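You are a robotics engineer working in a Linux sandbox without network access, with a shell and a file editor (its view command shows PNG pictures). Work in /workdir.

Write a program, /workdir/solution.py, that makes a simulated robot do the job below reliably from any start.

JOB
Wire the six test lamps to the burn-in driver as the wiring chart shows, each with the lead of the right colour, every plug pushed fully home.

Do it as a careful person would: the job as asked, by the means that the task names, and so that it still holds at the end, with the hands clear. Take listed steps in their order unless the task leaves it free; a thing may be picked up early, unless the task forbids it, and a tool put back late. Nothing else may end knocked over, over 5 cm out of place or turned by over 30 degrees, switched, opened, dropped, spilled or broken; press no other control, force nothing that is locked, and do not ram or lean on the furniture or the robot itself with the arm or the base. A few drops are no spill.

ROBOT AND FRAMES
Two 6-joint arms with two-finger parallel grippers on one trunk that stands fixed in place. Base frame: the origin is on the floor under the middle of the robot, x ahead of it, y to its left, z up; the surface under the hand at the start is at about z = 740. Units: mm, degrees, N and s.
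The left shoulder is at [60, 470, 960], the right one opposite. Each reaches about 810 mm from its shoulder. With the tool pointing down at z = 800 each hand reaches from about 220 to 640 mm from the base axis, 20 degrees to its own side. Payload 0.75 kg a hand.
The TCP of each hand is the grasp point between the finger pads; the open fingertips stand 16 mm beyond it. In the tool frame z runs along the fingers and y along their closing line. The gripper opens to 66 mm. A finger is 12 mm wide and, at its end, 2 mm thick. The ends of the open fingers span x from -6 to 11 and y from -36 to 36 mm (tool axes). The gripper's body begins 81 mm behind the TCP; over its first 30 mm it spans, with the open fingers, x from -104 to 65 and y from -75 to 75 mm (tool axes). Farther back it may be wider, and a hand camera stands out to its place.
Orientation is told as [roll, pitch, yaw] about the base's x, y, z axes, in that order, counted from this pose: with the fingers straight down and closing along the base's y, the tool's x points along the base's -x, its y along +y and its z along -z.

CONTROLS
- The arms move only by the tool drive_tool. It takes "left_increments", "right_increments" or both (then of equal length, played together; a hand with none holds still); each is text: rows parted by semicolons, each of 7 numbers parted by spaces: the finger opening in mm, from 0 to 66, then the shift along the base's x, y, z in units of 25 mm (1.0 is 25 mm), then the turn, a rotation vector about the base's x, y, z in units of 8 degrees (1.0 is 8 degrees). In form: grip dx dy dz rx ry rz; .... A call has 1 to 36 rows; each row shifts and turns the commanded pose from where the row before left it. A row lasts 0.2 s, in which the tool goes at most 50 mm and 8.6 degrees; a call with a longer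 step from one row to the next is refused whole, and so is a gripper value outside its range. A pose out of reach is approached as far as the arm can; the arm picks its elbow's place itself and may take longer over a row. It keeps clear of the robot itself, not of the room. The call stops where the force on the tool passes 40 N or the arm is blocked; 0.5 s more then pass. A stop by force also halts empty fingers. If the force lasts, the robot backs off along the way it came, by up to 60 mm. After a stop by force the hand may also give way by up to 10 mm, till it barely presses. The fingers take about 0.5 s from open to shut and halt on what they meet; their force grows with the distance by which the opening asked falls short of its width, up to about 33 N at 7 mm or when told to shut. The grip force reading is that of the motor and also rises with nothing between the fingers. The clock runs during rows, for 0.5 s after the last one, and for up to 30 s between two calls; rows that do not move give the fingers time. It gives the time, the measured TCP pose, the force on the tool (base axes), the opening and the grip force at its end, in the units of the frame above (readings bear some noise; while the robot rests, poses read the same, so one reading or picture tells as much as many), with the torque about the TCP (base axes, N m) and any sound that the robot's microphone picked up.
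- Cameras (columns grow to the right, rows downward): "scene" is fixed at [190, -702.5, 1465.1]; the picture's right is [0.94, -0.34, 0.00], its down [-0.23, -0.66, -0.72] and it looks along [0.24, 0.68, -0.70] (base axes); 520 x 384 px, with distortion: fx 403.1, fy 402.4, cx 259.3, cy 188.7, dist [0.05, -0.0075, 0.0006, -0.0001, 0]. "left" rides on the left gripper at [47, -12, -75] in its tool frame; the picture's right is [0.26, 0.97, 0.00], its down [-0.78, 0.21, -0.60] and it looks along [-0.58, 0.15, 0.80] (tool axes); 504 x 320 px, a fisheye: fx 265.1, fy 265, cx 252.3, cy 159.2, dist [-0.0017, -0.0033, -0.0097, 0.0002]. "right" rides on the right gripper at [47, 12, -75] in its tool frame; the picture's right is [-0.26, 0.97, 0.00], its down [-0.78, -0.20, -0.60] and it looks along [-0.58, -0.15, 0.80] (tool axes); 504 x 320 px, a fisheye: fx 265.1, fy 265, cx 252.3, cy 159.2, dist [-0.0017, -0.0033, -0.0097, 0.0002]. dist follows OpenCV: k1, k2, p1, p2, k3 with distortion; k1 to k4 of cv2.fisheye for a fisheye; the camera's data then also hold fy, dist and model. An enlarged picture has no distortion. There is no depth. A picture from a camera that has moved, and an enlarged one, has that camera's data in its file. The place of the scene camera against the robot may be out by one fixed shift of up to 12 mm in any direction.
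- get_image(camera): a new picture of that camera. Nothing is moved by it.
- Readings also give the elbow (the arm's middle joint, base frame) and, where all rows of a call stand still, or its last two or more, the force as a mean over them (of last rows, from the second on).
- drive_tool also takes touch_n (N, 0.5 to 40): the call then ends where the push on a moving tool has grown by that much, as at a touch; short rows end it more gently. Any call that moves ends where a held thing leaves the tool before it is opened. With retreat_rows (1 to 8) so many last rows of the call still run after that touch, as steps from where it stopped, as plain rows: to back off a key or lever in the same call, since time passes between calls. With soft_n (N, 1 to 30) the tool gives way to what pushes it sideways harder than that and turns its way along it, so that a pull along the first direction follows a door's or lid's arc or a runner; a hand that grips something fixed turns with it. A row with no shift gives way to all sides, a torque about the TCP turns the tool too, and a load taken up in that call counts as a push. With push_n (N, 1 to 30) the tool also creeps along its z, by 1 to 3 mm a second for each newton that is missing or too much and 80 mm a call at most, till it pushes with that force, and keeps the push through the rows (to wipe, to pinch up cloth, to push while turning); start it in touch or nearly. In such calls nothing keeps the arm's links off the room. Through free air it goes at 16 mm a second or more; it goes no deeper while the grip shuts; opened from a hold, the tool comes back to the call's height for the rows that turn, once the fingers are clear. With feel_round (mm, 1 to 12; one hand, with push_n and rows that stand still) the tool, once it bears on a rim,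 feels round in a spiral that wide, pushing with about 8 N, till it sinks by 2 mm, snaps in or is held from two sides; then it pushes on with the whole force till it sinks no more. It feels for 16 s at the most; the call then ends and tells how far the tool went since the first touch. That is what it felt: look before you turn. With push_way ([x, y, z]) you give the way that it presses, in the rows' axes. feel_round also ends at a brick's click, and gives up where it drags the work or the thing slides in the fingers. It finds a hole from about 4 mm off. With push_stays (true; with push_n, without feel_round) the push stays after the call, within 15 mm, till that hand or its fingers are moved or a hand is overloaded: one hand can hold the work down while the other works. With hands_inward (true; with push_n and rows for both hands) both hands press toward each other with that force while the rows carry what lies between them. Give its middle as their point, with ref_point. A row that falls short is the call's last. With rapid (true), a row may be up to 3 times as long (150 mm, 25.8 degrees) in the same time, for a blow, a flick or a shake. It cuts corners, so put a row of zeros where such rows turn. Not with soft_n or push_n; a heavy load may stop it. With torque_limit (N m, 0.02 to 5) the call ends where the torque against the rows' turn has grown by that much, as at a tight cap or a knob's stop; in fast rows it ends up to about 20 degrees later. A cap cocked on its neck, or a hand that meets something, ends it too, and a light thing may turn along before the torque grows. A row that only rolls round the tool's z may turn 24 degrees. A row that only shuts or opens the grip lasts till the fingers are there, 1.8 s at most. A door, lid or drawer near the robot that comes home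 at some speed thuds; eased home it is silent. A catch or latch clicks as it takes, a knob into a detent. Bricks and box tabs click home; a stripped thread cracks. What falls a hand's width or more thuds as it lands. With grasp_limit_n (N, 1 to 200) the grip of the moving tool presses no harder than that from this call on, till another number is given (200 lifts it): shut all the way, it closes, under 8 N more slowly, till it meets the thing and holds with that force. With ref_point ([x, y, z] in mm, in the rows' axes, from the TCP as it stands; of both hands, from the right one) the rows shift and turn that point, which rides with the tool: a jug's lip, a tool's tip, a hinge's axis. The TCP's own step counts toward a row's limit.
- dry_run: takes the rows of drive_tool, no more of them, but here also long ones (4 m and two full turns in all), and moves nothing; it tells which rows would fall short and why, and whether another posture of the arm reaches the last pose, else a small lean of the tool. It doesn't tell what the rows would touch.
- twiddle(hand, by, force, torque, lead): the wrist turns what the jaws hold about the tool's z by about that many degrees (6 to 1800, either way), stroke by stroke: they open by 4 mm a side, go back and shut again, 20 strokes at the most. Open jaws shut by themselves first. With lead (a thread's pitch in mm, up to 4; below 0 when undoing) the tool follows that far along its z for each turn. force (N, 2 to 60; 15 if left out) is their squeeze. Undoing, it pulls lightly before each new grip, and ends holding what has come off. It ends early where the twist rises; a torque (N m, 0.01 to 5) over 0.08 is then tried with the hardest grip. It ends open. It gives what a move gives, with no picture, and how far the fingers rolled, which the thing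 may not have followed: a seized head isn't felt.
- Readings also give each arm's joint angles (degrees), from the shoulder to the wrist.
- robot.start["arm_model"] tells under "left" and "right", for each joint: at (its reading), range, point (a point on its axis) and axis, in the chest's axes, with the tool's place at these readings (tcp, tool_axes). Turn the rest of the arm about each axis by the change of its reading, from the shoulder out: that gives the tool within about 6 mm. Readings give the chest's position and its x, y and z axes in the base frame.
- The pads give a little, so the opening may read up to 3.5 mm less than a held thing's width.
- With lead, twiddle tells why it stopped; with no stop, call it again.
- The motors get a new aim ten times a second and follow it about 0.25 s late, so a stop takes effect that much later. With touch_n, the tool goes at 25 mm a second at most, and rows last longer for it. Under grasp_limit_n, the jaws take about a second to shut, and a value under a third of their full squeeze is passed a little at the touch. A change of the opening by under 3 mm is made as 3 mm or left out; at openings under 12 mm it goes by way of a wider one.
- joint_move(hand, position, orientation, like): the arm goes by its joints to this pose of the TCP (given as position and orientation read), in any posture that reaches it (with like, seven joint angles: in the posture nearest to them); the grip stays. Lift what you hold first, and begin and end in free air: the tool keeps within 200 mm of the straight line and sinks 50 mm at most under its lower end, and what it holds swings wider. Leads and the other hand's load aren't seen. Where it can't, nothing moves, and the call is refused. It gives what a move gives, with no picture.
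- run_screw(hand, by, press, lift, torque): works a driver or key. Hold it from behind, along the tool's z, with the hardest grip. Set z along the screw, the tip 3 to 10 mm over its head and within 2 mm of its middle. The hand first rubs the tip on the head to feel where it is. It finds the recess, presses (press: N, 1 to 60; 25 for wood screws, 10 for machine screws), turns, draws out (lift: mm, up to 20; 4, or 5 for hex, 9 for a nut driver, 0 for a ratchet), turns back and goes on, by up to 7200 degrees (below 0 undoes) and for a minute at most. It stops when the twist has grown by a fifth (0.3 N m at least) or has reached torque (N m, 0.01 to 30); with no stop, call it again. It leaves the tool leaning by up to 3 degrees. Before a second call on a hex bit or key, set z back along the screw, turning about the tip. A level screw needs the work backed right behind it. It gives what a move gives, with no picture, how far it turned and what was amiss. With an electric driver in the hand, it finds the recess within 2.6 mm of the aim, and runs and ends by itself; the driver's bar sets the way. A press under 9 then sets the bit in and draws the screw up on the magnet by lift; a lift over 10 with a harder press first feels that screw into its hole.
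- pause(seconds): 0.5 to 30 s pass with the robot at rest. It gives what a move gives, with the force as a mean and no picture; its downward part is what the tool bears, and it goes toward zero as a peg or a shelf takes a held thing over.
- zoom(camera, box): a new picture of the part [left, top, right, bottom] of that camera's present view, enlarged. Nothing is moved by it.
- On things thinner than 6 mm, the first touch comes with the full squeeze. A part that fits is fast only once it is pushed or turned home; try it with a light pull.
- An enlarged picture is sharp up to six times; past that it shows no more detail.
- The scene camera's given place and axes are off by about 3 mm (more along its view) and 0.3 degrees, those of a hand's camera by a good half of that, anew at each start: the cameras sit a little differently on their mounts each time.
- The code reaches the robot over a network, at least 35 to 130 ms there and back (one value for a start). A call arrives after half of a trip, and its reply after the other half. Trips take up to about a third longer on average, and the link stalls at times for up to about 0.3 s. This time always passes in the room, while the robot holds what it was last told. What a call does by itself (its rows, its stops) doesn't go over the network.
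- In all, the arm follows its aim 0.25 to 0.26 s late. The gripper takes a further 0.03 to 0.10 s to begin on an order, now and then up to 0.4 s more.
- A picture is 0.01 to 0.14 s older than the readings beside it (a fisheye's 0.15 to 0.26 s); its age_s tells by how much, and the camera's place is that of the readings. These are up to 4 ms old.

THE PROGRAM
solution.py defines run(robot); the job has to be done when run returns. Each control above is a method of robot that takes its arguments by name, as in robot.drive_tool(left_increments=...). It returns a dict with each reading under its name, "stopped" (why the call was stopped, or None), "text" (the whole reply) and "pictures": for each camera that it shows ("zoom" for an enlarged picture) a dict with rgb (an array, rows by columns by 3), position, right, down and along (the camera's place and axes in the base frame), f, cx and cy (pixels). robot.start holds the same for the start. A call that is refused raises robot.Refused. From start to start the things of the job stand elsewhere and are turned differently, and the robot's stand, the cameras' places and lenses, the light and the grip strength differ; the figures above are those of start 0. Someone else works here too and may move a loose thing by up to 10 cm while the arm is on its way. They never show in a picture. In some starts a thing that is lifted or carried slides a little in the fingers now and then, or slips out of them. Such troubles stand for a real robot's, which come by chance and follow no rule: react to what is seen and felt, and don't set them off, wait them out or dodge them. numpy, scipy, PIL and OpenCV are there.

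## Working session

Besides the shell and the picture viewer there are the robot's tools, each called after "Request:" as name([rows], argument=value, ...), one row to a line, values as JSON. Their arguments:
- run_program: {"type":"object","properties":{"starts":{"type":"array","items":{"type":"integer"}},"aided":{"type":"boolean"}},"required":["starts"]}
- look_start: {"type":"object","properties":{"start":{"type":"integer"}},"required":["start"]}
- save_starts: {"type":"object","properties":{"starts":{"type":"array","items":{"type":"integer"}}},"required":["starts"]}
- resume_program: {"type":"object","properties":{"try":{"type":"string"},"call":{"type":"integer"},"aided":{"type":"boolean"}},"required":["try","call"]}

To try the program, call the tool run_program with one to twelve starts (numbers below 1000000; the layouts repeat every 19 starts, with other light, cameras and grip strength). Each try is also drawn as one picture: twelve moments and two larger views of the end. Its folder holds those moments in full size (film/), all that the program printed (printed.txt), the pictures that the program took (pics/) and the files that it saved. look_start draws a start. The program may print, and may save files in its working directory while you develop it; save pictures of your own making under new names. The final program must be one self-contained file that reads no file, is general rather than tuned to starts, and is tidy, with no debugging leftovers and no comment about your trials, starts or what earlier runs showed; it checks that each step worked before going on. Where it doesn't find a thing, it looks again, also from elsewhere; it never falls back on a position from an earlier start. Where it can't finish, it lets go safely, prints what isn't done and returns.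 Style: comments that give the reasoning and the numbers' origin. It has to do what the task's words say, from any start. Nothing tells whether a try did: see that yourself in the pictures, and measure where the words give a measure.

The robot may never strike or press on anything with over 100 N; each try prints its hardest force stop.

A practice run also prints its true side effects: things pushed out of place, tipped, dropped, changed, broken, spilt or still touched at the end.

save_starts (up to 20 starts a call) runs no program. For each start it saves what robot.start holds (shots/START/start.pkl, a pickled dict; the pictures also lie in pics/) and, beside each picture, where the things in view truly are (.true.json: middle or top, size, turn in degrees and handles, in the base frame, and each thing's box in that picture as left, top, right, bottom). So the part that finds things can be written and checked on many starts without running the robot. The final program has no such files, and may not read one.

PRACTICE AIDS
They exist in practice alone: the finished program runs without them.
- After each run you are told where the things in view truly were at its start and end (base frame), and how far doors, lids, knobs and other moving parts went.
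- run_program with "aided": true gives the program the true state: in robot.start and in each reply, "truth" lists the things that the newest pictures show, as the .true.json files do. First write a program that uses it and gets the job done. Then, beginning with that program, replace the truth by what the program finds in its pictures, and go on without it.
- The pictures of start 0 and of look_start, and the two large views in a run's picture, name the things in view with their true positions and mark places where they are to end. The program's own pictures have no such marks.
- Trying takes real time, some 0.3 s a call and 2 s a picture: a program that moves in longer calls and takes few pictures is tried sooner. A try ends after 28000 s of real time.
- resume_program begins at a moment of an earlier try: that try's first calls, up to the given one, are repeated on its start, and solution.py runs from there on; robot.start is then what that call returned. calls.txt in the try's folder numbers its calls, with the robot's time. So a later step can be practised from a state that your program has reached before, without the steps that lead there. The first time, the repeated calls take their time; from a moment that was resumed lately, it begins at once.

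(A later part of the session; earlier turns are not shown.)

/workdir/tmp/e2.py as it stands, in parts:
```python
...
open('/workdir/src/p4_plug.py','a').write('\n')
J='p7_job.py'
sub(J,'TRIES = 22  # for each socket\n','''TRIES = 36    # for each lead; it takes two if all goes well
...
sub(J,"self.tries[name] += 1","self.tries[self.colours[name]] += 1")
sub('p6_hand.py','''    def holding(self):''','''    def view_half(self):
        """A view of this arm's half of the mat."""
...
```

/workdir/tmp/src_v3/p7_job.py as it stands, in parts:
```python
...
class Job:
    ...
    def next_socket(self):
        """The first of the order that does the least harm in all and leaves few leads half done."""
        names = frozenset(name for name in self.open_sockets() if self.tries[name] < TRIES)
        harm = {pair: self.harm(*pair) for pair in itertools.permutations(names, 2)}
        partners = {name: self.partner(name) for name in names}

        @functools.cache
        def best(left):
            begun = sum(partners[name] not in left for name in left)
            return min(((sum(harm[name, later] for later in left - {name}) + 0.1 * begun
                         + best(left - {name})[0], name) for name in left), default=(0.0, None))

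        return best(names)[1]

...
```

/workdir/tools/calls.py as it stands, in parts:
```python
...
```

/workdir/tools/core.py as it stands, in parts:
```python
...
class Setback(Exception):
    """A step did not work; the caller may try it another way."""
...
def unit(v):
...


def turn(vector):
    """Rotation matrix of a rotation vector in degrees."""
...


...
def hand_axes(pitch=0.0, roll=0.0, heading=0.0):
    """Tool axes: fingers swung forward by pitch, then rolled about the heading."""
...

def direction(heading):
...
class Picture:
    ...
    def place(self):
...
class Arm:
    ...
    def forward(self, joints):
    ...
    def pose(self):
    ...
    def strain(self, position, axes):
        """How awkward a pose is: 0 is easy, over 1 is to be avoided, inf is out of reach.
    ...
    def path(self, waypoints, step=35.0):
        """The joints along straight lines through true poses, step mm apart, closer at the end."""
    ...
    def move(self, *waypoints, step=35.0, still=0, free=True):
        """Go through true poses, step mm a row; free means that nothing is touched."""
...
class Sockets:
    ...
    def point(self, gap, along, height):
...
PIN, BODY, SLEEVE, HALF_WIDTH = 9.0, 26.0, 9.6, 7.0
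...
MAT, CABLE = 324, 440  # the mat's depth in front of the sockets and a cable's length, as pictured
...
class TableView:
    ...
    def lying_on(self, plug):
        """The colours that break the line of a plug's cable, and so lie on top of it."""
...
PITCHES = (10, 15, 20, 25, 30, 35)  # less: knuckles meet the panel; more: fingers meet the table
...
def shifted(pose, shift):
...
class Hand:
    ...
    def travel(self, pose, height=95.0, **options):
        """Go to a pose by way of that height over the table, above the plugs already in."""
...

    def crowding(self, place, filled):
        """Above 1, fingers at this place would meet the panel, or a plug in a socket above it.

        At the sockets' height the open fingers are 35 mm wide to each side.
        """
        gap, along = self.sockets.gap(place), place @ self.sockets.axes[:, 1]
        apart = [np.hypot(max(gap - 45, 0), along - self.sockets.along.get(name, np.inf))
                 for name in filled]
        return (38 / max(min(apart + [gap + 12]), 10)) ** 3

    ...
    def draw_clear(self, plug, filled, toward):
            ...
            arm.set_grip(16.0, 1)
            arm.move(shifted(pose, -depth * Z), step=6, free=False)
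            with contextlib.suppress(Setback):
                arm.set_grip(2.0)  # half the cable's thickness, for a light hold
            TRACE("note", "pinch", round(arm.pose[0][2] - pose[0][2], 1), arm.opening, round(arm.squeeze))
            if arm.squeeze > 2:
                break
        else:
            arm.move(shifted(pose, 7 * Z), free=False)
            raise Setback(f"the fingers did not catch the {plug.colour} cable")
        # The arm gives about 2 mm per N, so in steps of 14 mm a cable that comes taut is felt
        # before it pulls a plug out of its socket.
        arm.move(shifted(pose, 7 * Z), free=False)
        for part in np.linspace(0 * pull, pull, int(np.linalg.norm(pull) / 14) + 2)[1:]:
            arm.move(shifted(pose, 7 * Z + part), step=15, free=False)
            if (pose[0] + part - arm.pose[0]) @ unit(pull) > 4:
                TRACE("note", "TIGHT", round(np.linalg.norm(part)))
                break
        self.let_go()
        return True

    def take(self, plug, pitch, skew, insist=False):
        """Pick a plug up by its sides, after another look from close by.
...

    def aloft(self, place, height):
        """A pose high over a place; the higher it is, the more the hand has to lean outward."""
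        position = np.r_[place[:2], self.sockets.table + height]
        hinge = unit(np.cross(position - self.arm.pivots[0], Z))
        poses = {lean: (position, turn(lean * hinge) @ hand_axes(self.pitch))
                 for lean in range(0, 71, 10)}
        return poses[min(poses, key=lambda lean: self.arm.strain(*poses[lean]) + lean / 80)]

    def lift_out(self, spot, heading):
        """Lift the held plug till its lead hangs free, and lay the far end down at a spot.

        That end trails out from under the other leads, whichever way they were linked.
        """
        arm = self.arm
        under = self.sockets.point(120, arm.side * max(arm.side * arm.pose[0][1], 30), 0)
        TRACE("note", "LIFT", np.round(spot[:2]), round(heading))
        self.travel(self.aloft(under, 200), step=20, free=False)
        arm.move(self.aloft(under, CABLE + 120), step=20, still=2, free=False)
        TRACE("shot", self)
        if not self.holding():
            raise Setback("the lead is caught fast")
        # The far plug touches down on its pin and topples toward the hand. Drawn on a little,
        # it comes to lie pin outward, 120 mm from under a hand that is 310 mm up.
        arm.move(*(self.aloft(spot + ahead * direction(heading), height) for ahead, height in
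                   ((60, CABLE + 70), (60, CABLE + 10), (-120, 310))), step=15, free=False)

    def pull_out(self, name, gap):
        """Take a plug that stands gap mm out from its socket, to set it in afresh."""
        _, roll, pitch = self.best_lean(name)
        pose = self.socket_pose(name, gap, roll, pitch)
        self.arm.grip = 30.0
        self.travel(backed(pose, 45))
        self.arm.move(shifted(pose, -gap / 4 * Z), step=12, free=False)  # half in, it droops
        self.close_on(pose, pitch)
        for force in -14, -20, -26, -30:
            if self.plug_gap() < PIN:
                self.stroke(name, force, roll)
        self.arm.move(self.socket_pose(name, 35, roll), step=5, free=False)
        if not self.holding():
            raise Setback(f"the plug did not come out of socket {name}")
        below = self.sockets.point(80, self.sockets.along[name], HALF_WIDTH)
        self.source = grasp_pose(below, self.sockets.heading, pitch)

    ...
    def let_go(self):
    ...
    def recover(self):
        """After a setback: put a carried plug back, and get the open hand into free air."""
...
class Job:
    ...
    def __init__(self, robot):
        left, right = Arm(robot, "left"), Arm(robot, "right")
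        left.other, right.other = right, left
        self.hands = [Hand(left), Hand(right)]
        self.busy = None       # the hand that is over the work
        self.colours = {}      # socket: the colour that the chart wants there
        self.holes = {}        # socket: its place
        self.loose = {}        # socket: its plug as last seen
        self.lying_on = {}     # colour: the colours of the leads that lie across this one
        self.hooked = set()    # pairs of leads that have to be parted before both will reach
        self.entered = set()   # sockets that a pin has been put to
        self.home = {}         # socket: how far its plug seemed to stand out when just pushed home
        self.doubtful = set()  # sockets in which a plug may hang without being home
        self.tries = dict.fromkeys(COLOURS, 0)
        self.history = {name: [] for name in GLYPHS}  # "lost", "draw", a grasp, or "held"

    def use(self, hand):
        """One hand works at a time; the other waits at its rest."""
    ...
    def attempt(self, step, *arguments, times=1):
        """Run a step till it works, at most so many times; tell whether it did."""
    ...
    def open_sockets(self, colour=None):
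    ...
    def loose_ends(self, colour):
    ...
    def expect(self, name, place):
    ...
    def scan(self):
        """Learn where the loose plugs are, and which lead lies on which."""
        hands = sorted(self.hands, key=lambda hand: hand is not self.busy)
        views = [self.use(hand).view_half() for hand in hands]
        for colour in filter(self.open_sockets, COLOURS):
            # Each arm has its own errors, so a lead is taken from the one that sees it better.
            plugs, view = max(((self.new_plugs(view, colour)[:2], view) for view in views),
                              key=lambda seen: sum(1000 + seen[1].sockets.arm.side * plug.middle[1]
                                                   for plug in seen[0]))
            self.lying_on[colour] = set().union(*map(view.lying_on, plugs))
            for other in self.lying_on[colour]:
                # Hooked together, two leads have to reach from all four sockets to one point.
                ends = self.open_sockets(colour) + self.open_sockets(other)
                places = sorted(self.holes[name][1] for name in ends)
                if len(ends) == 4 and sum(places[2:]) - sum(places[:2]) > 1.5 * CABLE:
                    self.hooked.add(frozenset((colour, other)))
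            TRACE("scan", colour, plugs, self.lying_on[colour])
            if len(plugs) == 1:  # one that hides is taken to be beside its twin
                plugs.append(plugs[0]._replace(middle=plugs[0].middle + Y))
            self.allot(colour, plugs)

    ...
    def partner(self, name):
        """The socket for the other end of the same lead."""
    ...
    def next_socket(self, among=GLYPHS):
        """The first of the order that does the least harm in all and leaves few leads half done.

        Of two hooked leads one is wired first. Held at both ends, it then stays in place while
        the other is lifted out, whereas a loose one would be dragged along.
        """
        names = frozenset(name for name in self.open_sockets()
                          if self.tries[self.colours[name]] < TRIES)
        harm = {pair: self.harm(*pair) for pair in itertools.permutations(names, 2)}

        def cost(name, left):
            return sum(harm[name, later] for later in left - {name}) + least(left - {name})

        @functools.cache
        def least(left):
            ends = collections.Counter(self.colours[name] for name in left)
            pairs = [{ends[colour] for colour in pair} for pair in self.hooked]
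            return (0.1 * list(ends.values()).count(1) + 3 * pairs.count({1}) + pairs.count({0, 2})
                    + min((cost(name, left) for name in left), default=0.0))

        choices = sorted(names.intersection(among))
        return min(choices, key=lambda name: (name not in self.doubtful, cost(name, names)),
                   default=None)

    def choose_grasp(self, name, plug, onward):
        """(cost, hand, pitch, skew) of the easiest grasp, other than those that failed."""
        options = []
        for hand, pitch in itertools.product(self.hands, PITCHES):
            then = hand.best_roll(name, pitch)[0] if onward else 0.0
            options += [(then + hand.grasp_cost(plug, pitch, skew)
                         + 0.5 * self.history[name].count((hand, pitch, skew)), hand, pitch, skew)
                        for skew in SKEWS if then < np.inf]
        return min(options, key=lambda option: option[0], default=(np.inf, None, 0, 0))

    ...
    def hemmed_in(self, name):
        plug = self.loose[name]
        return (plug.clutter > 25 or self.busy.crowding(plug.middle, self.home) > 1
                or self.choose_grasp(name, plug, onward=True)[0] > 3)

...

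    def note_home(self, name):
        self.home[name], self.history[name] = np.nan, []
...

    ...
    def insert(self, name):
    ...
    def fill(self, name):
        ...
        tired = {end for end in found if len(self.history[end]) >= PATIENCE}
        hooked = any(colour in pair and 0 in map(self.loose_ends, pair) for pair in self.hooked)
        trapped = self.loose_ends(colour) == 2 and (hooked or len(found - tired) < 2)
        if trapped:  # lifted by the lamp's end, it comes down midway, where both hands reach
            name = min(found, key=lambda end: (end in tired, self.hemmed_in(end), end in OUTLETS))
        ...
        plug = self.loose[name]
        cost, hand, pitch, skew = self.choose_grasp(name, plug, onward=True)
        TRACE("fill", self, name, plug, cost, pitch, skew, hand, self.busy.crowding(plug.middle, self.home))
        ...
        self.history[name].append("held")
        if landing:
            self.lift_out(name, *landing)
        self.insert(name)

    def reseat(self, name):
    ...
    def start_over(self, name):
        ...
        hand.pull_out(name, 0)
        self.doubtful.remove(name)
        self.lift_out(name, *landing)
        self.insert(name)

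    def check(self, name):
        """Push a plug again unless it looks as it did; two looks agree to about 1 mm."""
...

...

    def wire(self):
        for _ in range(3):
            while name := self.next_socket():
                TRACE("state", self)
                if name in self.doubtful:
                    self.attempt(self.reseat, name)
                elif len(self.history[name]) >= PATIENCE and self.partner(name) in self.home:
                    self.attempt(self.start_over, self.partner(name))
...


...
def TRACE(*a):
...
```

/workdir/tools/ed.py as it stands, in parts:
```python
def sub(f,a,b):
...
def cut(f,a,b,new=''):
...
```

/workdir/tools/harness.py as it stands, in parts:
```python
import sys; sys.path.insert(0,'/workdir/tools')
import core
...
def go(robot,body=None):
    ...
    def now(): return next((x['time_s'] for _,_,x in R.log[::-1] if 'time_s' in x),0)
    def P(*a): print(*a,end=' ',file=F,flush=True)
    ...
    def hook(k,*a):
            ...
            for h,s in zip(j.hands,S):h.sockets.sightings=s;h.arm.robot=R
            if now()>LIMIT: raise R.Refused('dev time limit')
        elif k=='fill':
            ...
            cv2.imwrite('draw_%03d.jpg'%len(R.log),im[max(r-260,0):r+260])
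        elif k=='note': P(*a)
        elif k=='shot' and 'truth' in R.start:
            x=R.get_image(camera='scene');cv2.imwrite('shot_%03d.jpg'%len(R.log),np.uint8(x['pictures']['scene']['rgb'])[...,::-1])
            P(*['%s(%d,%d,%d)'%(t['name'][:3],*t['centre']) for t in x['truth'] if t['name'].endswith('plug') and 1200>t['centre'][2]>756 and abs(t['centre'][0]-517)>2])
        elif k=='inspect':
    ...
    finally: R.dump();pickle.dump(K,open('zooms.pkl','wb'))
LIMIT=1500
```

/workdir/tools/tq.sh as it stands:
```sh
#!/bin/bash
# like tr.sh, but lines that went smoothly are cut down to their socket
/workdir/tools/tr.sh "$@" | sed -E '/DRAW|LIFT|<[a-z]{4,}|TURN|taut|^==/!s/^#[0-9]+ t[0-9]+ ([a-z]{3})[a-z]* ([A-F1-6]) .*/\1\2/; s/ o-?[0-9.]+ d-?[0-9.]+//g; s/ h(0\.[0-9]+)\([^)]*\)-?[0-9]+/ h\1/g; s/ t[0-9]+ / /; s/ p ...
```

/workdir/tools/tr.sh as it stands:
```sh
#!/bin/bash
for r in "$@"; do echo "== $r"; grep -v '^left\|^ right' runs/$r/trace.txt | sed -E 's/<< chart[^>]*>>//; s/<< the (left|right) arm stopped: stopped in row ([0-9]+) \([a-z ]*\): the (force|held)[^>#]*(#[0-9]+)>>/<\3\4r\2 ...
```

View /workdir/tmp/m.png

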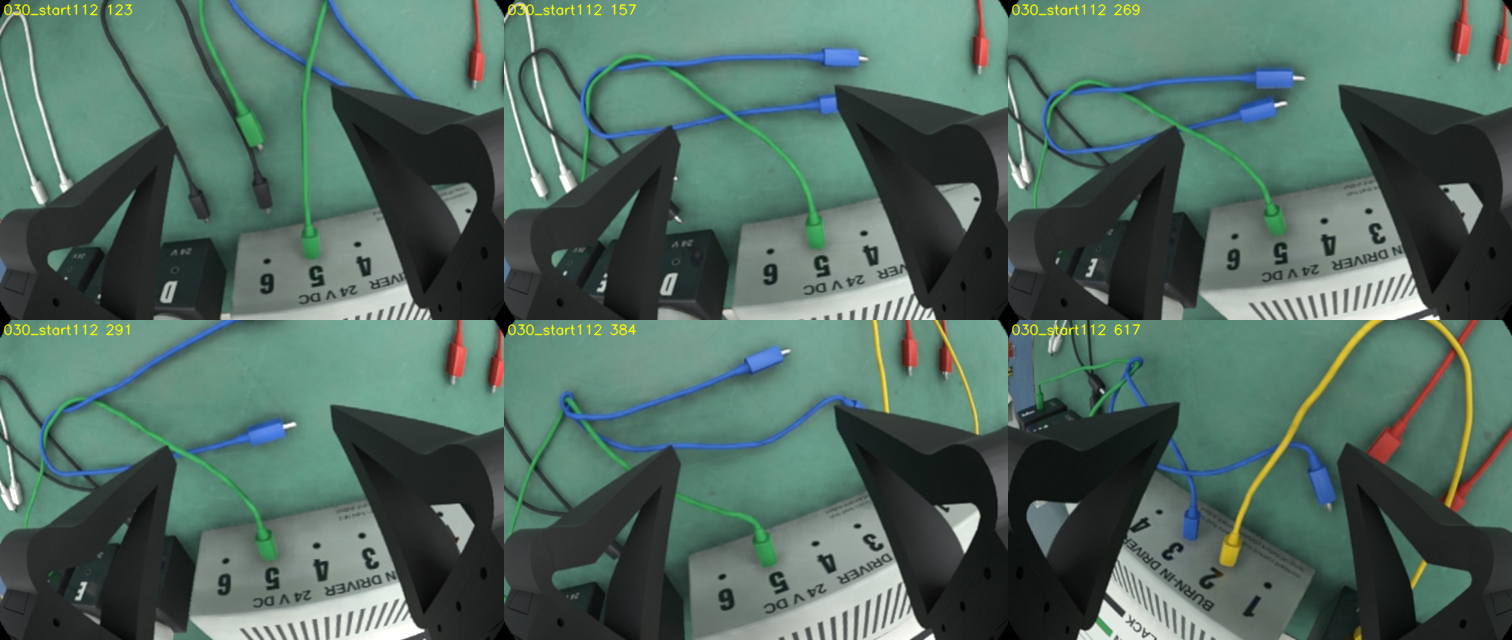

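```bash
cd /workdir && tools/tq.sh 030_start111 030_start99 030_start101 030_start113| cut -c1-190
```

```text
== 030_start111
blu3 bluA #149 red 1 l (429,112,4) c0.5 cl43 cr0.0 DRAW n66 c0.7 (384,110) (-37,-65) p-0.0 3.4 6 
bla6 blaD #257 green 5 r (477,-78,30) c0.3 cl116 cr0.5 DRAW n66 c2.8 (298,-121) (-60,-0) p-1.0 3.8 4 
whi4 whiE #342 red B l (425,171,4) c0.0 cl26 cr0.0 DRAW n49 c0.8 (381,170) (-75,-0) p-0.0 3.4 5 
red1 #396 red B l (369,189,58) c0.0 cl107 cr0.0 DRAW n66 c0.7 (349,157) (-7,-44) p0.4 3.4 4 
#417 red B l (362,148,60) c0.0 cl0 cr0.0 h0.75 taut [0.1 1.5] F7:4.7 F17:0.5 F20:-0.1! F26:-0.8 IB:0.8 [red517] 
#448 green 5 r (430,-89,36) c0.3 cl175 cr0.2 DRAW n19 c4.2 (394,-116) (-68,57) p0.1 3.4 7 
yelC yel2 #532 green 5 r (355,-44,40) c0.3 cl352 cr0.0 <fingers do not get down besi#564> 
#566 green 5 r (350,-19,72) c0.4 cl134 cr0.0 DRAW n64 c3.1 (311,-93) (-68,-57) p-0.6 3.4 6 
gre5 #618 green F r (393,-34,112) c0.3 cl61 cr0.1 DRAW n66 c2.0 (410,-76) (-10,-59) p0.3 3.4 4 
#642 green F r (415,-38,102) c0.4 cl185 cr0.1 DRAW n64 c2.2 (426,-99) (-22,-39) p-0.4 1.1 28 
#665 green F r (423,-48,102) c0.3 cl124 cr0.1 h0.50 F7:5.0 F17:2.1 F20:-16.8 <plug did not go home in sock#692> IF:-13.4 
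#693 green F r (376,-338,-82) c0.1 cl7 cr0.0 h0.62 F7:7.8 F17:5.1 F21:-1.5 F20:-23.7S <plug did not go home in sock#726> IF:-13.4 
#727 F-14:17.1 LIFT [ 409. -403.] -50 gre(353,-137,871) h0.42 F7:4.9 F17:0.6 F20:-1.0! F26:-1.5 I5:1.5 [gre517] 
#770 green F r (353,-387,-26) c0.5 cl0 cr0.0 h0.34 <plug does not lie in the fin#783> IF:-12.9 
greF == 030_start99
#88 green F r (477,-127,2) c0.1 cl0 cr0.2 h0.59 taut [0.5 1.5] F7:8.0 F17:2.2! F20:0.1 IF:-1.3 [gre517] 
gre5 blu3 bluA redB red1 #292 yellow 2 l (443,224,44) c0.8 cl259 cr0.8 DRAW n66 c4.5 (333,95) (-15,-88) p-0.8 3.5 8 
#317 yellow 2 l (406,151,60) c0.9 cl192 cr0.1 DRAW n66 c1.4 (354,64) (-60,-103) p-0.6 2.3 28 
yel2 #379 yellow C l (365,184,54) c0.1 cl122 cr0.0 DRAW n66 c2.0 (307,91) (-23,-132) p-0.8 3.2 6 
#406 yellow C l (326,66,72) c0.6 cl96 cr0.0 DRAW n66 c1.6 (314,31) (-7,-44) p-0.0 2.3 28 
yelC #460 white E r (445,-368,0) c0.3 cl170 cr0.3 DRAW n66 c1.2 (359,-371) (-98,35) p-0.5 4.1 6 
#488 white E r (347,-341,-4) c0.7 cl250 cr0.0 DRAW n30 c4.3 (246,-339) (-7,-44) p-1.1 4.9 5 
#511 white E r (335,-355,12) c1.2 cl237 cr0.0 h0.58 <plug has slid too far in the#523> IE:4.5 
whiE #558 white 4 r (375,-282,126) c0.4 cl218 cr0.0 DRAW n66 c1.6 (411,-332) (-57,-48) p0.1 2.0 3 
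whi4 #619 black D r (422,-240,20) c0.3 cl106 cr0.1 DRAW n66 c1.2 (357,-264) (-7,44) p-0.4 3.5 5 
#642 black 6 r (417,-204,18) c0.4 cl308 cr0.0 DRAW n66 c1.8 (353,-228) (-80,-67) p-0.8 3.5 8 
#681 black D r (362,-276,16) c0.5 cl109 cr0.0 DRAW n35 c0.9 (327,-287) (-22,39) p-0.9 2.3 28 <held#708r2> 
#710 black D r (363,-282,12) c0.5 cl113 cr0.0 LIFT [405. -82.] 38  h0.45 F7:7.9 F17:-0.1! F20:-0.0 ID:-1.1 
#765 black 6 r (434,40,38) c0.7 cl206 cr0.4 DRAW n66 c1.6 (384,-35) (-60,-103) p0.3 1.2 0 p0.5 2.3 4 <held#792r2> 
#794 black 6 r (414,30,66) c0.4 cl89 cr0.1 DRAW n66 c1.5 (382,-40) (-23,-132) p0.3 2.6 2 
bla6 == 030_start101
whi4 whiE #151 green F r (416,-137,-10) c0.1 cl271 cr0.1 DRAW n66 c1.6 (371,-129) (-70,25) p1.6 2.4 28 
blaD bla6 #239 green 5 r (424,-77,-14) c0.3 cl66 cr0.2 DRAW n57 c0.9 (388,-68) (-34,-28) p1.4 4.1 4 <held#258r2> 
#260 green 5 r (408,-90,-20) c0.2 cl33 cr0.1 DRAW n54 c0.7 (373,-77) (-42,15) p1.6 2.2 28 
gre5 #311 green F r (389,-187,-42) c0.1 cl142 cr0.1 DRAW n66 c1.7 (350,-150) (-15,88) p1.9 3.2 10 
#339 green F r (361,-182,-74) c0.1 cl364 cr0.0 h0.39 <plug does not lie in the fin#351> IF:-14.0 
#356 green F r (375,-196,-64) c0.2 cl103 cr0.0 DRAW n66 c1.2 (359,-162) (-42,-15) p1.9 3.8 4 <held#371r1> 
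#373 green F r (375,-196,-60) c0.2 cl101 cr0.0 DRAW n66 c1.2 (356,-164) (-42,-15) p1.7 2.2 28 <held#388r2> 
#390 F-14:16.3 LIFT [ 402. -408.] -50 gre(367,-58,854) h0.62 F7:6.0 F17:-0.6! F20:-0.6 I5:1.2 [gre517] 
greF red1 yel2 redB yelC blu3 #642 blue A l (514,29,-50) c3.7 cl108 cr12.5 DRAW n62 c3.7 (466,78) (-57,48) p2.1 3.5 7 
bluA == 030_start113
bla6 blaD whi4 whiE #234 green 5 r (422,-106,8) c0.2 cl202 cr0.2 DRAW n66 c0.7 (379,-114) (-70,25) p-0.4 3.6 4 <held#255r2> 
#257 green 5 r (422,-108,10) c0.2 cl206 cr0.2 DRAW n66 c0.7 (379,-116) (-70,25) p-0.4 2.4 28 
gre5 greF #343 blue 3 l (466,35,-16) c1.6 cl0 cr0.2 h0.66 F7:8.9 h0.67 taut [ 0.4 -1.5] F7:5.8 F17:2.3 F20:-0.9! F26:-1.7 I3:1.0 [blu517] 
bluA redB red1 #475 yellow 2 l (437,237,4) c1.0 cl235 cr0.4 DRAW n66 c1.3 (397,234) (-42,15) p1.3 4.8 7 
yel2 yelC 
```

```bash
cd /workdir && python3 tools/calls.py 030_start111 gre 678-688 710-720 | cut -c1-150 | sed 's/(517,-110,785|[-0-9]*,[0-9]*)//; s/driv r //'; python3 tools/mont.py tmp/m.png 5 0.6 runs/030_start111/hold_67*.jpg runs/030_start111/hold_70*.jpg runs/030_start111/hold_78*.jpg runs/030_start112/hold_13*.jpg runs/030_start101/hold_35*.jpg
```

```text
678 n3 g0 d[ 6 -1  0] [ 509 -402  799] F [-12   2   4] 14.1  (507,-400,787|2,86)   
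679 n2 g0 d[ 7 -3  6] [ 510 -403  798] F [-12   1   1] 14.1  (508,-401,787|2,86)   
680 n5 g0 d[11 -7 10] [ 514 -406  800] F [-24   4   3] 14.1  (510,-402,788|4,82)   
681 n5 g0 d[-14  11  -4] [ 512 -404  800] F [ 13  -1 -10] 14.1  (510,-401,788|4,81)   
682 n1 g0 d[-1 -1  1] [ 512 -404  800] F [ 13  -1 -11] 14.1  (510,-401,788|4,81)   
683 n2 g22 d[0 0 0] [ 512 -404  801] F [0 1 1] 22.0  (510,-395,782|-12,97)   
684 n3 g22 d[-23   2  -4] [ 489 -402  798] F [12 -2 -9] 22.0  (511,-393,778|-7,108)   
685 n1 g8 d[0 0 0] [ 489 -402  798] F [12 -2 -8] 8.0  (511,-393,778|-7,108)   
686 n4 g8 d[  7   1 -11] [ 497 -403  798] F [-12   0   4] 8.0  (511,-393,778|-7,108)   
687 n5 g8 d[ 20 -13  18] [ 516 -413  815] F [-11   2   6] 8.0  (511,-393,778|-7,108)   
688 n5 g8 d[-1 11 -6] [ 511 -402  795] F [ 4 -1 -9] 8.0  (368,-332,749|13,103)   
710 n4 g0 d[6 0 0] [ 506 -401  797] F [-18  -1   3] 12.5  (507,-399,786|90,96)   
711 n2 g0 d[ 7 -1  6] [ 507 -401  797] F [-16   0   4] 12.5  (507,-399,786|92,96)   
712 n5 g0 d[ 7 -4  6] [ 510 -401  796] F [-13   3  -3] 12.5  (508,-398,785|140,99)   
713 n5 g0 d[-13   7 -12] [ 509 -401  797] F [-16  -3   2] 12.5  (507,-400,786|90,99)   
714 n6 g0 d[19 -8 16] [ 516 -402  799] F [-12   3  -2] 12.5  (507,-399,787|143,99)   
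715 n5 g0 d[-13   8 -16] [ 516 -402  798] F [-16  -3   2] 12.5  (507,-400,786|90,98)   
716 n1 g0 d[0 0 0] [ 516 -402  798] F [-16  -2   2] 12.5  (507,-400,786|90,97)   
717 n2 g22 d[0 0 0] [ 516 -402  798] F [-2  0 -1] 22.4  (331,-325,749|55,97)   
718 n4 g22 d[-26   0  13] [ 489 -403  799] F [15  2 -5] 22.4  (331,-325,749|55,97)   
719 n1 g8 d[0 0 0] [ 488 -403  799] F [16  1 -6] 8.7  (331,-325,749|55,97)   
720 n4 g8 d[  7  -2 -13] [ 497 -403  799] F [-14  -1   2] 8.7  (331,-325,749|55,97)   
```

View /workdir/tmp/m.png

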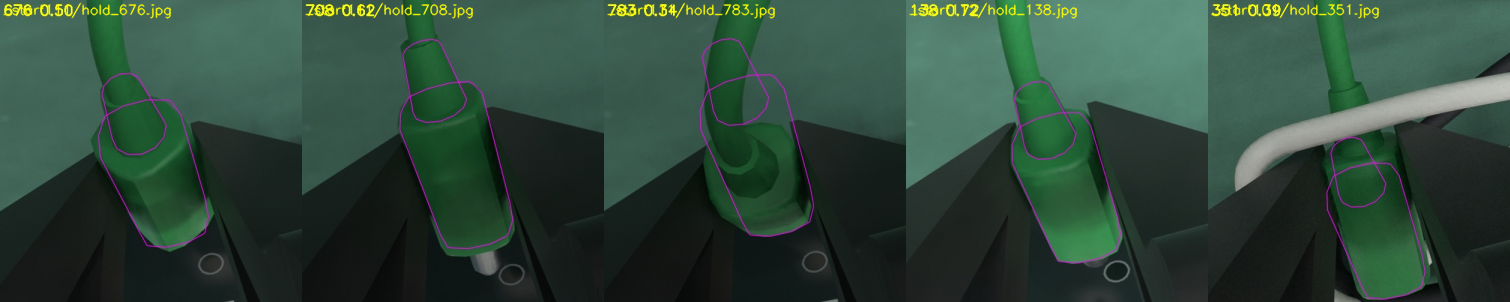

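```bash
cd /workdir && cp -r src tmp/src_v5 && cat > tmp/e4.py <<'E'
import sys; sys.path.insert(0,'/workdir/tools')
from ed import *
H='p6_hand.py';J='p7_job.py'
cut(H,'''        # The arm gives about 2 mm per N''','''        self.let_go()
        return True''','''        arm.move(shifted(pose, 7 * Z), free=False)
        self.pull(shifted(pose, 7 * Z + pull), 14)
''')
sub(H,'''    def crowding(self''','''    def pull(self, pose, step):
        """Draw a lead toward a pose, step mm at a time; tell whether it came without going taut.

        The arm gives about 2 mm per N, so that shows before a plug is pulled out of its seat.
        """
        arm, way = self.arm, unit(pose[0] - self.arm.pose[0])
        for stage in zip(*arm.forward(np.delete(arm.path([pose], step), [0, -2], axis=0))):
            arm.move(stage, free=False)
            TRACE("lag", step, (stage[0] - arm.pose[0]) @ way)
            if (stage[0] - arm.pose[0]) @ way > step / 3:
                TRACE("note", "TIGHT", round(np.linalg.norm(pose[0] - stage[0])))
                return False
        return True

    def crowding(self''')
cut(H,'    def aloft(self','    def pull_out','''    def aloft(self, place, height=CABLE + 100):
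        """A pose high over a place; the higher it is, the more the hand has to lean outward."""
        position = np.r_[place[:2], self.sockets.table + height]
        hinge = unit(np.cross(position - self.arm.pivots[0], Z))
        poses = {lean: (position, turn(lean * hinge) @ hand_axes(self.pitch))
                 for lean in range(0, 71, 10)}
        return poses[min(poses, key=lambda lean: self.arm.strain(*poses[lean]) + lean / 80)]

    def lift_out(self):
        """Lift the held plug till its lead has trailed out from under the others and hangs free."""
        arm = self.arm
        under = self.sockets.point(120, arm.side * max(arm.side * arm.pose[0][1], 30), 0)
        self.travel(self.aloft(under, 200), step=20, free=False)
        if not self.pull(self.aloft(under, CABLE + 120), 25):
            raise Setback("the lead is caught fast")
        TRACE("shot", self)

    def land(self, spot, heading):
        """Lay the far end of a lead that hangs from the hand down at a spot.

        That plug touches down on its pin and topples toward the hand. Drawn on a little, it comes
        to lie pin outward, 120 mm from under a hand that is 310 mm up.
        """
        TRACE("note", "LIFT", np.round(spot[:2]), round(heading))
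        self.arm.move(*(self.aloft(spot + ahead * direction(heading), height) for ahead, height in
                        ((60, CABLE + 70), (60, CABLE + 10), (-120, 310))), step=15, free=False)

''')
sub(J,'''        self.hooked = set()    # pairs of leads that have to be parted before both will reach
''','')
cut(J,'''            for other in self.lying_on[colour]:''','''            TRACE("scan"''','')
cut(J,'''        """The first of the order that does''','''        names = frozenset''','''        """The first of the order that does the least harm in all and leaves few leads half done."""
''')
cut(J,'''            ends = collections.Counter(''','''        choices = sorted''','''            begun = 2 * len({self.colours[name] for name in left}) - len(left)
            return 0.1 * begun + min((cost(name, left) for name in left), default=0.0)

''')
cut(J,'    def lift_out(self','    def note_home','''    def land(self, name, spot, heading):
        """Lay down the far end of the hanging lead whose plug for this socket is in the hand."""
        self.busy.land(spot, heading)
        self.expect(self.partner(name), spot)
        self.history[self.partner(name)] = []

''')
sub(J,'''        hooked = any(colour in pair and 0 in map(self.loose_ends, pair) for pair in self.hooked)
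        trapped = self.loose_ends(colour) == 2 and (hooked or len(found - tired) < 2)
''','''        trapped = self.loose_ends(colour) == 2 and len(found - tired) < 2
''')
sub(J,'''        if landing:
            self.lift_out(name, *landing)
''','''        if landing:
            hand.lift_out()
            self.land(name, *landing)
''')
sub(J,'''        self.doubtful.remove(name)
        self.lift_out(name, *landing)
''','''        self.doubtful.remove(name)
        hand.lift_out()
        self.land(name, *landing)
''')
sub(J,'''    def check(self, name):''','''    def hooked(self):
        """The outer sockets of two crossing leads that would be too short if they were hooked.

        They would then have to reach from all four sockets to one point.
        """
        for colour, other in itertools.permutations(self.lying_on, 2):
            ends = sorted((self.holes[name][1], name)
                          for name in self.open_sockets(colour) + self.open_sockets(other))
            if other in self.lying_on[colour] and len(ends) == 4:
                places, names = zip(*ends)
                if sum(places[2:]) - sum(places[:2]) > 1.5 * CABLE:
                    return names[-1], names[0]
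        return None

    def lift_apart(self, names):
        """Each hand takes the plug for one of these sockets; they rise together, then go apart.

        Ends that hang free unwind by themselves, whereas a pull on the mat would draw a knot.
        """
        middle = np.mean([self.loose[name].middle[1] for name in names])
        for hand, name in zip(self.hands, names):
            cost, _, pitch, skew = self.choose_grasp(name, self.loose[name], hands=[hand])
            if cost > 5:
                raise Setback(f"the {self.colours[name]} plug lies out of reach")
            self.busy = hand
            hand.take(self.loose[name], pitch, skew)
            hand.travel(hand.aloft(hand.sockets.point(190, middle + 170 * hand.arm.side, 0), 95),
                        free=False)
        for height, hand in itertools.product((240, 390, CABLE + 100), self.hands):
            under = hand.sockets.point(160, middle + 130 * hand.arm.side, 0)
            hand.arm.move(hand.aloft(under, height), step=20, free=False)
            TRACE("shot", hand)
        for out, hand in itertools.product((300, 450), self.hands):
            if not hand.pull(hand.aloft(hand.sockets.point(160, out * hand.arm.side, 0)), 25):
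                raise Setback("two leads are knotted together")
            TRACE("shot", hand)

    def part(self, names):
        """Part two hooked leads, and plug in the ends by which they were held."""
        self.use(None)
        spots = [(self.loose[name].middle + self.loose[self.partner(name)].middle) / 2
                 for name in names]  # inside its own loop, each has left the mat bare
        parted = self.attempt(self.lift_apart, names)
        for hand, name, spot in zip(self.hands, names, spots):
            self.busy = hand
            spot = hand.sockets.point(130, spot[1], HALF_WIDTH)
            if parted and self.attempt(self.land, name, spot, -50 * hand.arm.side):
                self.attempt(self.insert, name)
            hand.recover()
            self.attempt(self.use, None)

    def check(self, name):''')
sub(J,'''    def choose_grasp(self, name, plug, onward):''','''    def choose_grasp(self, name, plug, onward=True, hands=None):''')
sub(J,'itertools.product(self.hands, PITCHES)','itertools.product(hands or self.hands, PITCHES)')
sub(J,'self.choose_grasp(name, plug, onward=True)[0]','self.choose_grasp(name, plug)[0]')
sub(J,'= self.choose_grasp(name, plug, onward=True)','= self.choose_grasp(name, plug)')
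sub(J,'''    def wire(self):
''','''    def wire(self):
        for _ in range(3):
            if names := self.hooked():
                TRACE("state", self)
                self.attempt(self.part, names)
                self.attempt(self.scan, times=2)
''')
sub('/workdir/tools/harness.py',"        elif k=='note': P(*a)\n","        elif k=='note': P(*a)\n        elif k=='lag':\n            if a[0]>20: P('%d'%round(a[1]))\n")
sub('/workdir/tools/harness.py',"if now()>LIMIT:","if now()>LIMIT or len(j.home)>=HOMES:")
sub('/workdir/tools/harness.py',"LIMIT=1500","LIMIT=1500;HOMES=4")
E
python3 tmp/e4.py && python3 tools/build.py && python3 tools/undef.py tools/core.py; sed -i 's/^LIMIT=1500/LIMIT=600/' tools/harness.py
```

```text
unused globals {'run', 'CORNERS'}
long [1004, 1111, 1123, 1137, 1657]
```

Request:
run_program(starts=[112,131,98,100], aided=true)

```text
start 112: the program ran to its end; ended at 487 s after 343 calls; force stops 0; side effects: none; picture: runs/031_start112/film.png
truly, at the start (base frame, mm): red lead middle [286.0, 128.0, 743.0]; red plug middle [413.0, 133.0, 747.0], turned -101.0 degrees; red plug middle [401.0, 74.0, 747.0], turned -101.0 degrees; yellow lead middle [321.0, 246.0, 743.0]; yellow plug middle [445.0, 274.0, 747.0], turned -91.0 degrees; yellow plug middle [444.0, 213.0, 747.0], turned -91.0 degrees; blue lead middle [292.0, -44.0, 744.0]; blue plug middle [400.0, 23.0, 747.0], turned -74.0 degrees; blue plug middle [419.0, -33.0, 747.0], turned -75.0 degrees; white lead middle [316.0, -368.0, 743.0]; white plug middle [443.0, -355.0, 747.0], turned -98.0 degrees; white plug middle [434.0, -414.0, 747.0], turned -98.0 degrees; green lead middle [294.0, -77.0, 744.0]; green plug middle [420.0, -79.0, 747.0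], turned -106.0 degrees; green plug middle [407.0, -137.0, 747.0], turned -100.0 degrees; black lead middle [361.0, -189.0, 743.0]
truly, at the end (base frame, mm): red lead middle [286.0, 128.0, 743.0]; red plug middle [413.0, 133.0, 747.0], turned -101.0 degrees; red plug middle [401.0, 74.0, 747.0], turned -101.0 degrees; yellow lead middle [321.0, 246.0, 743.0]; yellow plug middle [445.0, 274.0, 747.0], turned -91.0 degrees; yellow plug middle [444.0, 213.0, 747.0], turned -91.0 degrees; blue lead middle [436.0, 130.0, 768.0]; blue plug middle [517.0, 300.0, 785.0], turned -90.0 degrees; blue plug middle [517.0, -30.0, 785.0], turned 91.0 degrees; white lead middle [316.0, -368.0, 743.0]; white plug middle [443.0, -355.0, 747.0], turned -98.0 degrees; white plug middle [434.0, -414.0, 747.0], turned -98.0 degrees; green lead middle [420.0, -251.0, 763.0]; green plug middle [517.0, -110.0, 785.0], turned -91.0 degrees; green plug middle [517.0, -400.0, 785.0], turned -90.0 degrees; black lead middle [361.0, -190.0, 743.0]
#252 the plug does not lie in the fingers as it should
#343 the robot refused a call: dev time limit
#344 Not done: no plug is home in 1, 2, 4, 6, B, C, D, E.
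#344 t 486.8 real 871 heard [] snaps 4

start 131: the program ran to its end; ended at 433 s after 295 calls; force stops 0; side effects: none; picture: runs/031_start131/film.png
truly, at the start (base frame, mm): red lead middle [286.0, 128.0, 743.0]; red plug middle [413.0, 133.0, 747.0], turned -101.0 degrees; red plug middle [401.0, 74.0, 747.0], turned -101.0 degrees; yellow lead middle [321.0, 246.0, 743.0]; yellow plug middle [445.0, 273.0, 747.0], turned -91.0 degrees; yellow plug middle [444.0, 213.0, 747.0], turned -91.0 degrees; blue lead middle [292.0, -44.0, 744.0]; blue plug middle [400.0, 23.0, 747.0], turned -74.0 degrees; blue plug middle [419.0, -33.0, 747.0], turned -75.0 degrees; white lead middle [316.0, -368.0, 743.0]; white plug middle [442.0, -355.0, 747.0], turned -98.0 degrees; white plug middle [434.0, -414.0, 747.0], turned -98.0 degrees; green lead middle [294.0, -77.0, 744.0]; green plug middle [420.0, -79.0, 747.0], turned -106.0 degrees; green plug middle [407.0, -137.0, 747.0], turned -100.0 degrees; black lead middle [361.0, -189.0, 743.0]
truly, at the end (base frame, mm): red lead middle [295.0, 142.0, 743.0]; red plug middle [422.0, 134.0, 747.0], turned -106.0 degrees; red plug middle [403.0, 75.0, 747.0], turned -110.0 degrees; yellow lead middle [321.0, 246.0, 743.0]; yellow plug middle [445.0, 273.0, 747.0], turned -91.0 degrees; yellow plug middle [443.0, 215.0, 747.0], turned -90.0 degrees; blue lead middle [479.0, 145.0, 769.0]; blue plug middle [517.0, -30.0, 785.0], turned 89.0 degrees; blue plug middle [517.0, 300.0, 785.0], turned 90.0 degrees; white lead middle [411.0, -195.0, 764.0]; white plug middle [517.0, -70.0, 785.0], turned -89.0 degrees; white plug middle [517.0, -320.0, 785.0], turned -90.0 degrees; green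 lead middle [291.0, -111.0, 745.0]; green plug middle [282.0, -231.0, 747.0], turned 163.0 degrees; green plug middle [402.0, -143.0, 749.0], turned -80.0 degrees; black lead middle [360.0, -183.0, 743.0]
#135 the left arm stopped: stopped in row 2 (left hand): the held thing left the tool; the commanded pose is now th
#295 the robot refused a call: dev time limit
#296 Not done: no plug is home in 1, 2, 5, 6, B, C, D, F.
#296 t 432.7 real 691 heard ['thud, thud', 'thud'] snaps 4

start 98: the program ran to its end; ended at 399 s after 288 calls; force stops 0; side effects: none; picture: runs/031_start98/film.png
truly, at the start (base frame, mm): red lead middle [359.0, 145.0, 743.0]; red plug middle [482.0, 176.0, 747.0], turned -89.0 degrees; red plug middle [483.0, 116.0, 747.0], turned -90.0 degrees; yellow lead middle [284.0, 313.0, 743.0]; yellow plug middle [409.0, 296.0, 747.0], turned -111.0 degrees; yellow plug middle [387.0, 240.0, 747.0], turned -112.0 degrees; blue lead middle [324.0, 29.0, 744.0]; blue plug middle [451.0, 48.0, 747.0], turned -96.0 degrees; blue plug middle [443.0, -12.0, 747.0], turned -97.0 degrees; white lead middle [338.0, -368.0, 743.0]; white plug middle [457.0, -348.0, 747.0], turned -94.0 degrees; white plug middle [465.0, -409.0, 747.0], turned -101.0 degrees; green lead middle [302.0, -39.0, 744.0]; green plug middle [423.0, -50.0, 747.0], turned -109.0 degrees; green plug middle [413.0, -110.0, 747.0], turned -111.0 degrees; black lead middle [328.0, -228.0, 745.0]
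truly, at the end (base frame, mm): red lead middle [359.0, 145.0, 743.0]; red plug middle [483.0, 116.0, 747.0], turned -90.0 degrees; yellow lead middle [284.0, 313.0, 743.0]; yellow plug middle [409.0, 296.0, 747.0], turned -111.0 degrees; yellow plug middle [387.0, 240.0, 747.0], turned -112.0 degrees; blue lead middle [434.0, 134.0, 762.0]; blue plug middle [517.0, 300.0, 785.0], turned -89.0 degrees; blue plug middle [517.0, -30.0, 785.0], turned -90.0 degrees; white lead middle [338.0, -368.0, 743.0]; white plug middle [457.0, -348.0, 747.0], turned -94.0 degrees; white plug middle [465.0, -409.0, 747.0], turned -101.0 degrees; green lead middle [420.0, -255.0, 764.0]; green plug middle [517.0, -110.0, 785.0], turned -90.0 degrees; green plug middle [517.0, -400.0, 785.0], turned -90.0 degrees; black lead middle [328.0, -228.0, 744.0]; black plug middle [453.0, -199.0, 747.0], turned 110.0 degrees
#288 the robot refused a call: dev time limit
#289 Not done: no plug is home in 1, 2, 4, 6, B, C, D, E.
#289 t 398.6 real 673 heard [] snaps 4

start 100: the program ran to its end; ended at 425 s after 294 calls; force stops 0; side effects: none; picture: runs/031_start100/film.png
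truly, at the start (base frame, mm): red lead middle [279.0, 146.0, 744.0]; red plug middle [401.0, 121.0, 747.0], turned -113.0 degrees; red plug middle [384.0, 75.0, 747.0], turned -112.0 degrees; yellow lead middle [324.0, 199.0, 744.0]; yellow plug middle [442.0, 247.0, 747.0], turned -81.0 degrees; yellow plug middle [449.0, 189.0, 747.0], turned -84.0 degrees; blue lead middle [308.0, -42.0, 744.0]; blue plug middle [421.0, 16.0, 747.0], turned -71.0 degrees; blue plug middle [434.0, -36.0, 747.0], turned -77.0 degrees; white lead middle [310.0, -356.0, 743.0]; white plug middle [437.0, -356.0, 747.0], turned -104.0 degrees; white plug middle [423.0, -414.0, 747.0], turned -104.0 degrees; green lead middle [293.0, -118.0, 744.0]; green plug middle [415.0, -106.0, 747.0], turned -98.0 degrees; green plug middle [416.0, -162.0, 747.0], turned -101.0 degrees; black lead middle [323.0, -250.0, 743.0]
truly, at the end (base frame, mm): red lead middle [279.0, 146.0, 744.0]; red plug middle [401.0, 121.0, 747.0], turned -113.0 degrees; red plug middle [384.0, 75.0, 747.0], turned -112.0 degrees; yellow lead middle [324.0, 199.0, 744.0]; yellow plug middle [442.0, 247.0, 747.0], turned -81.0 degrees; yellow plug middle [449.0, 189.0, 747.0], turned -84.0 degrees; blue lead middle [432.0, 134.0, 767.0]; blue plug middle [517.0, 300.0, 785.0], turned -90.0 degrees; blue plug middle [517.0, -30.0, 785.0], turned -90.0 degrees; white lead middle [310.0, -356.0, 743.0]; white plug middle [437.0, -356.0, 747.0], turned -104.0 degrees; white plug middle [423.0, -414.0, 747.0], turned -104.0 degrees; green lead middle [421.0, -254.0, 763.0]; green plug middle [516.0, -110.0, 785.0], turned -89.0 degrees; green plug middle [517.0, -400.0, 785.0], turned -90.0 degrees; black lead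 middle [323.0, -250.0, 743.0]
#153 the plug has slid too far in the fingers
#294 the robot refused a call: dev time limit
#295 Not done: no plug is home in 1, 2, 4, 6, B, C, D, E.
#295 t 424.5 real 720 heard [] snaps 4
```

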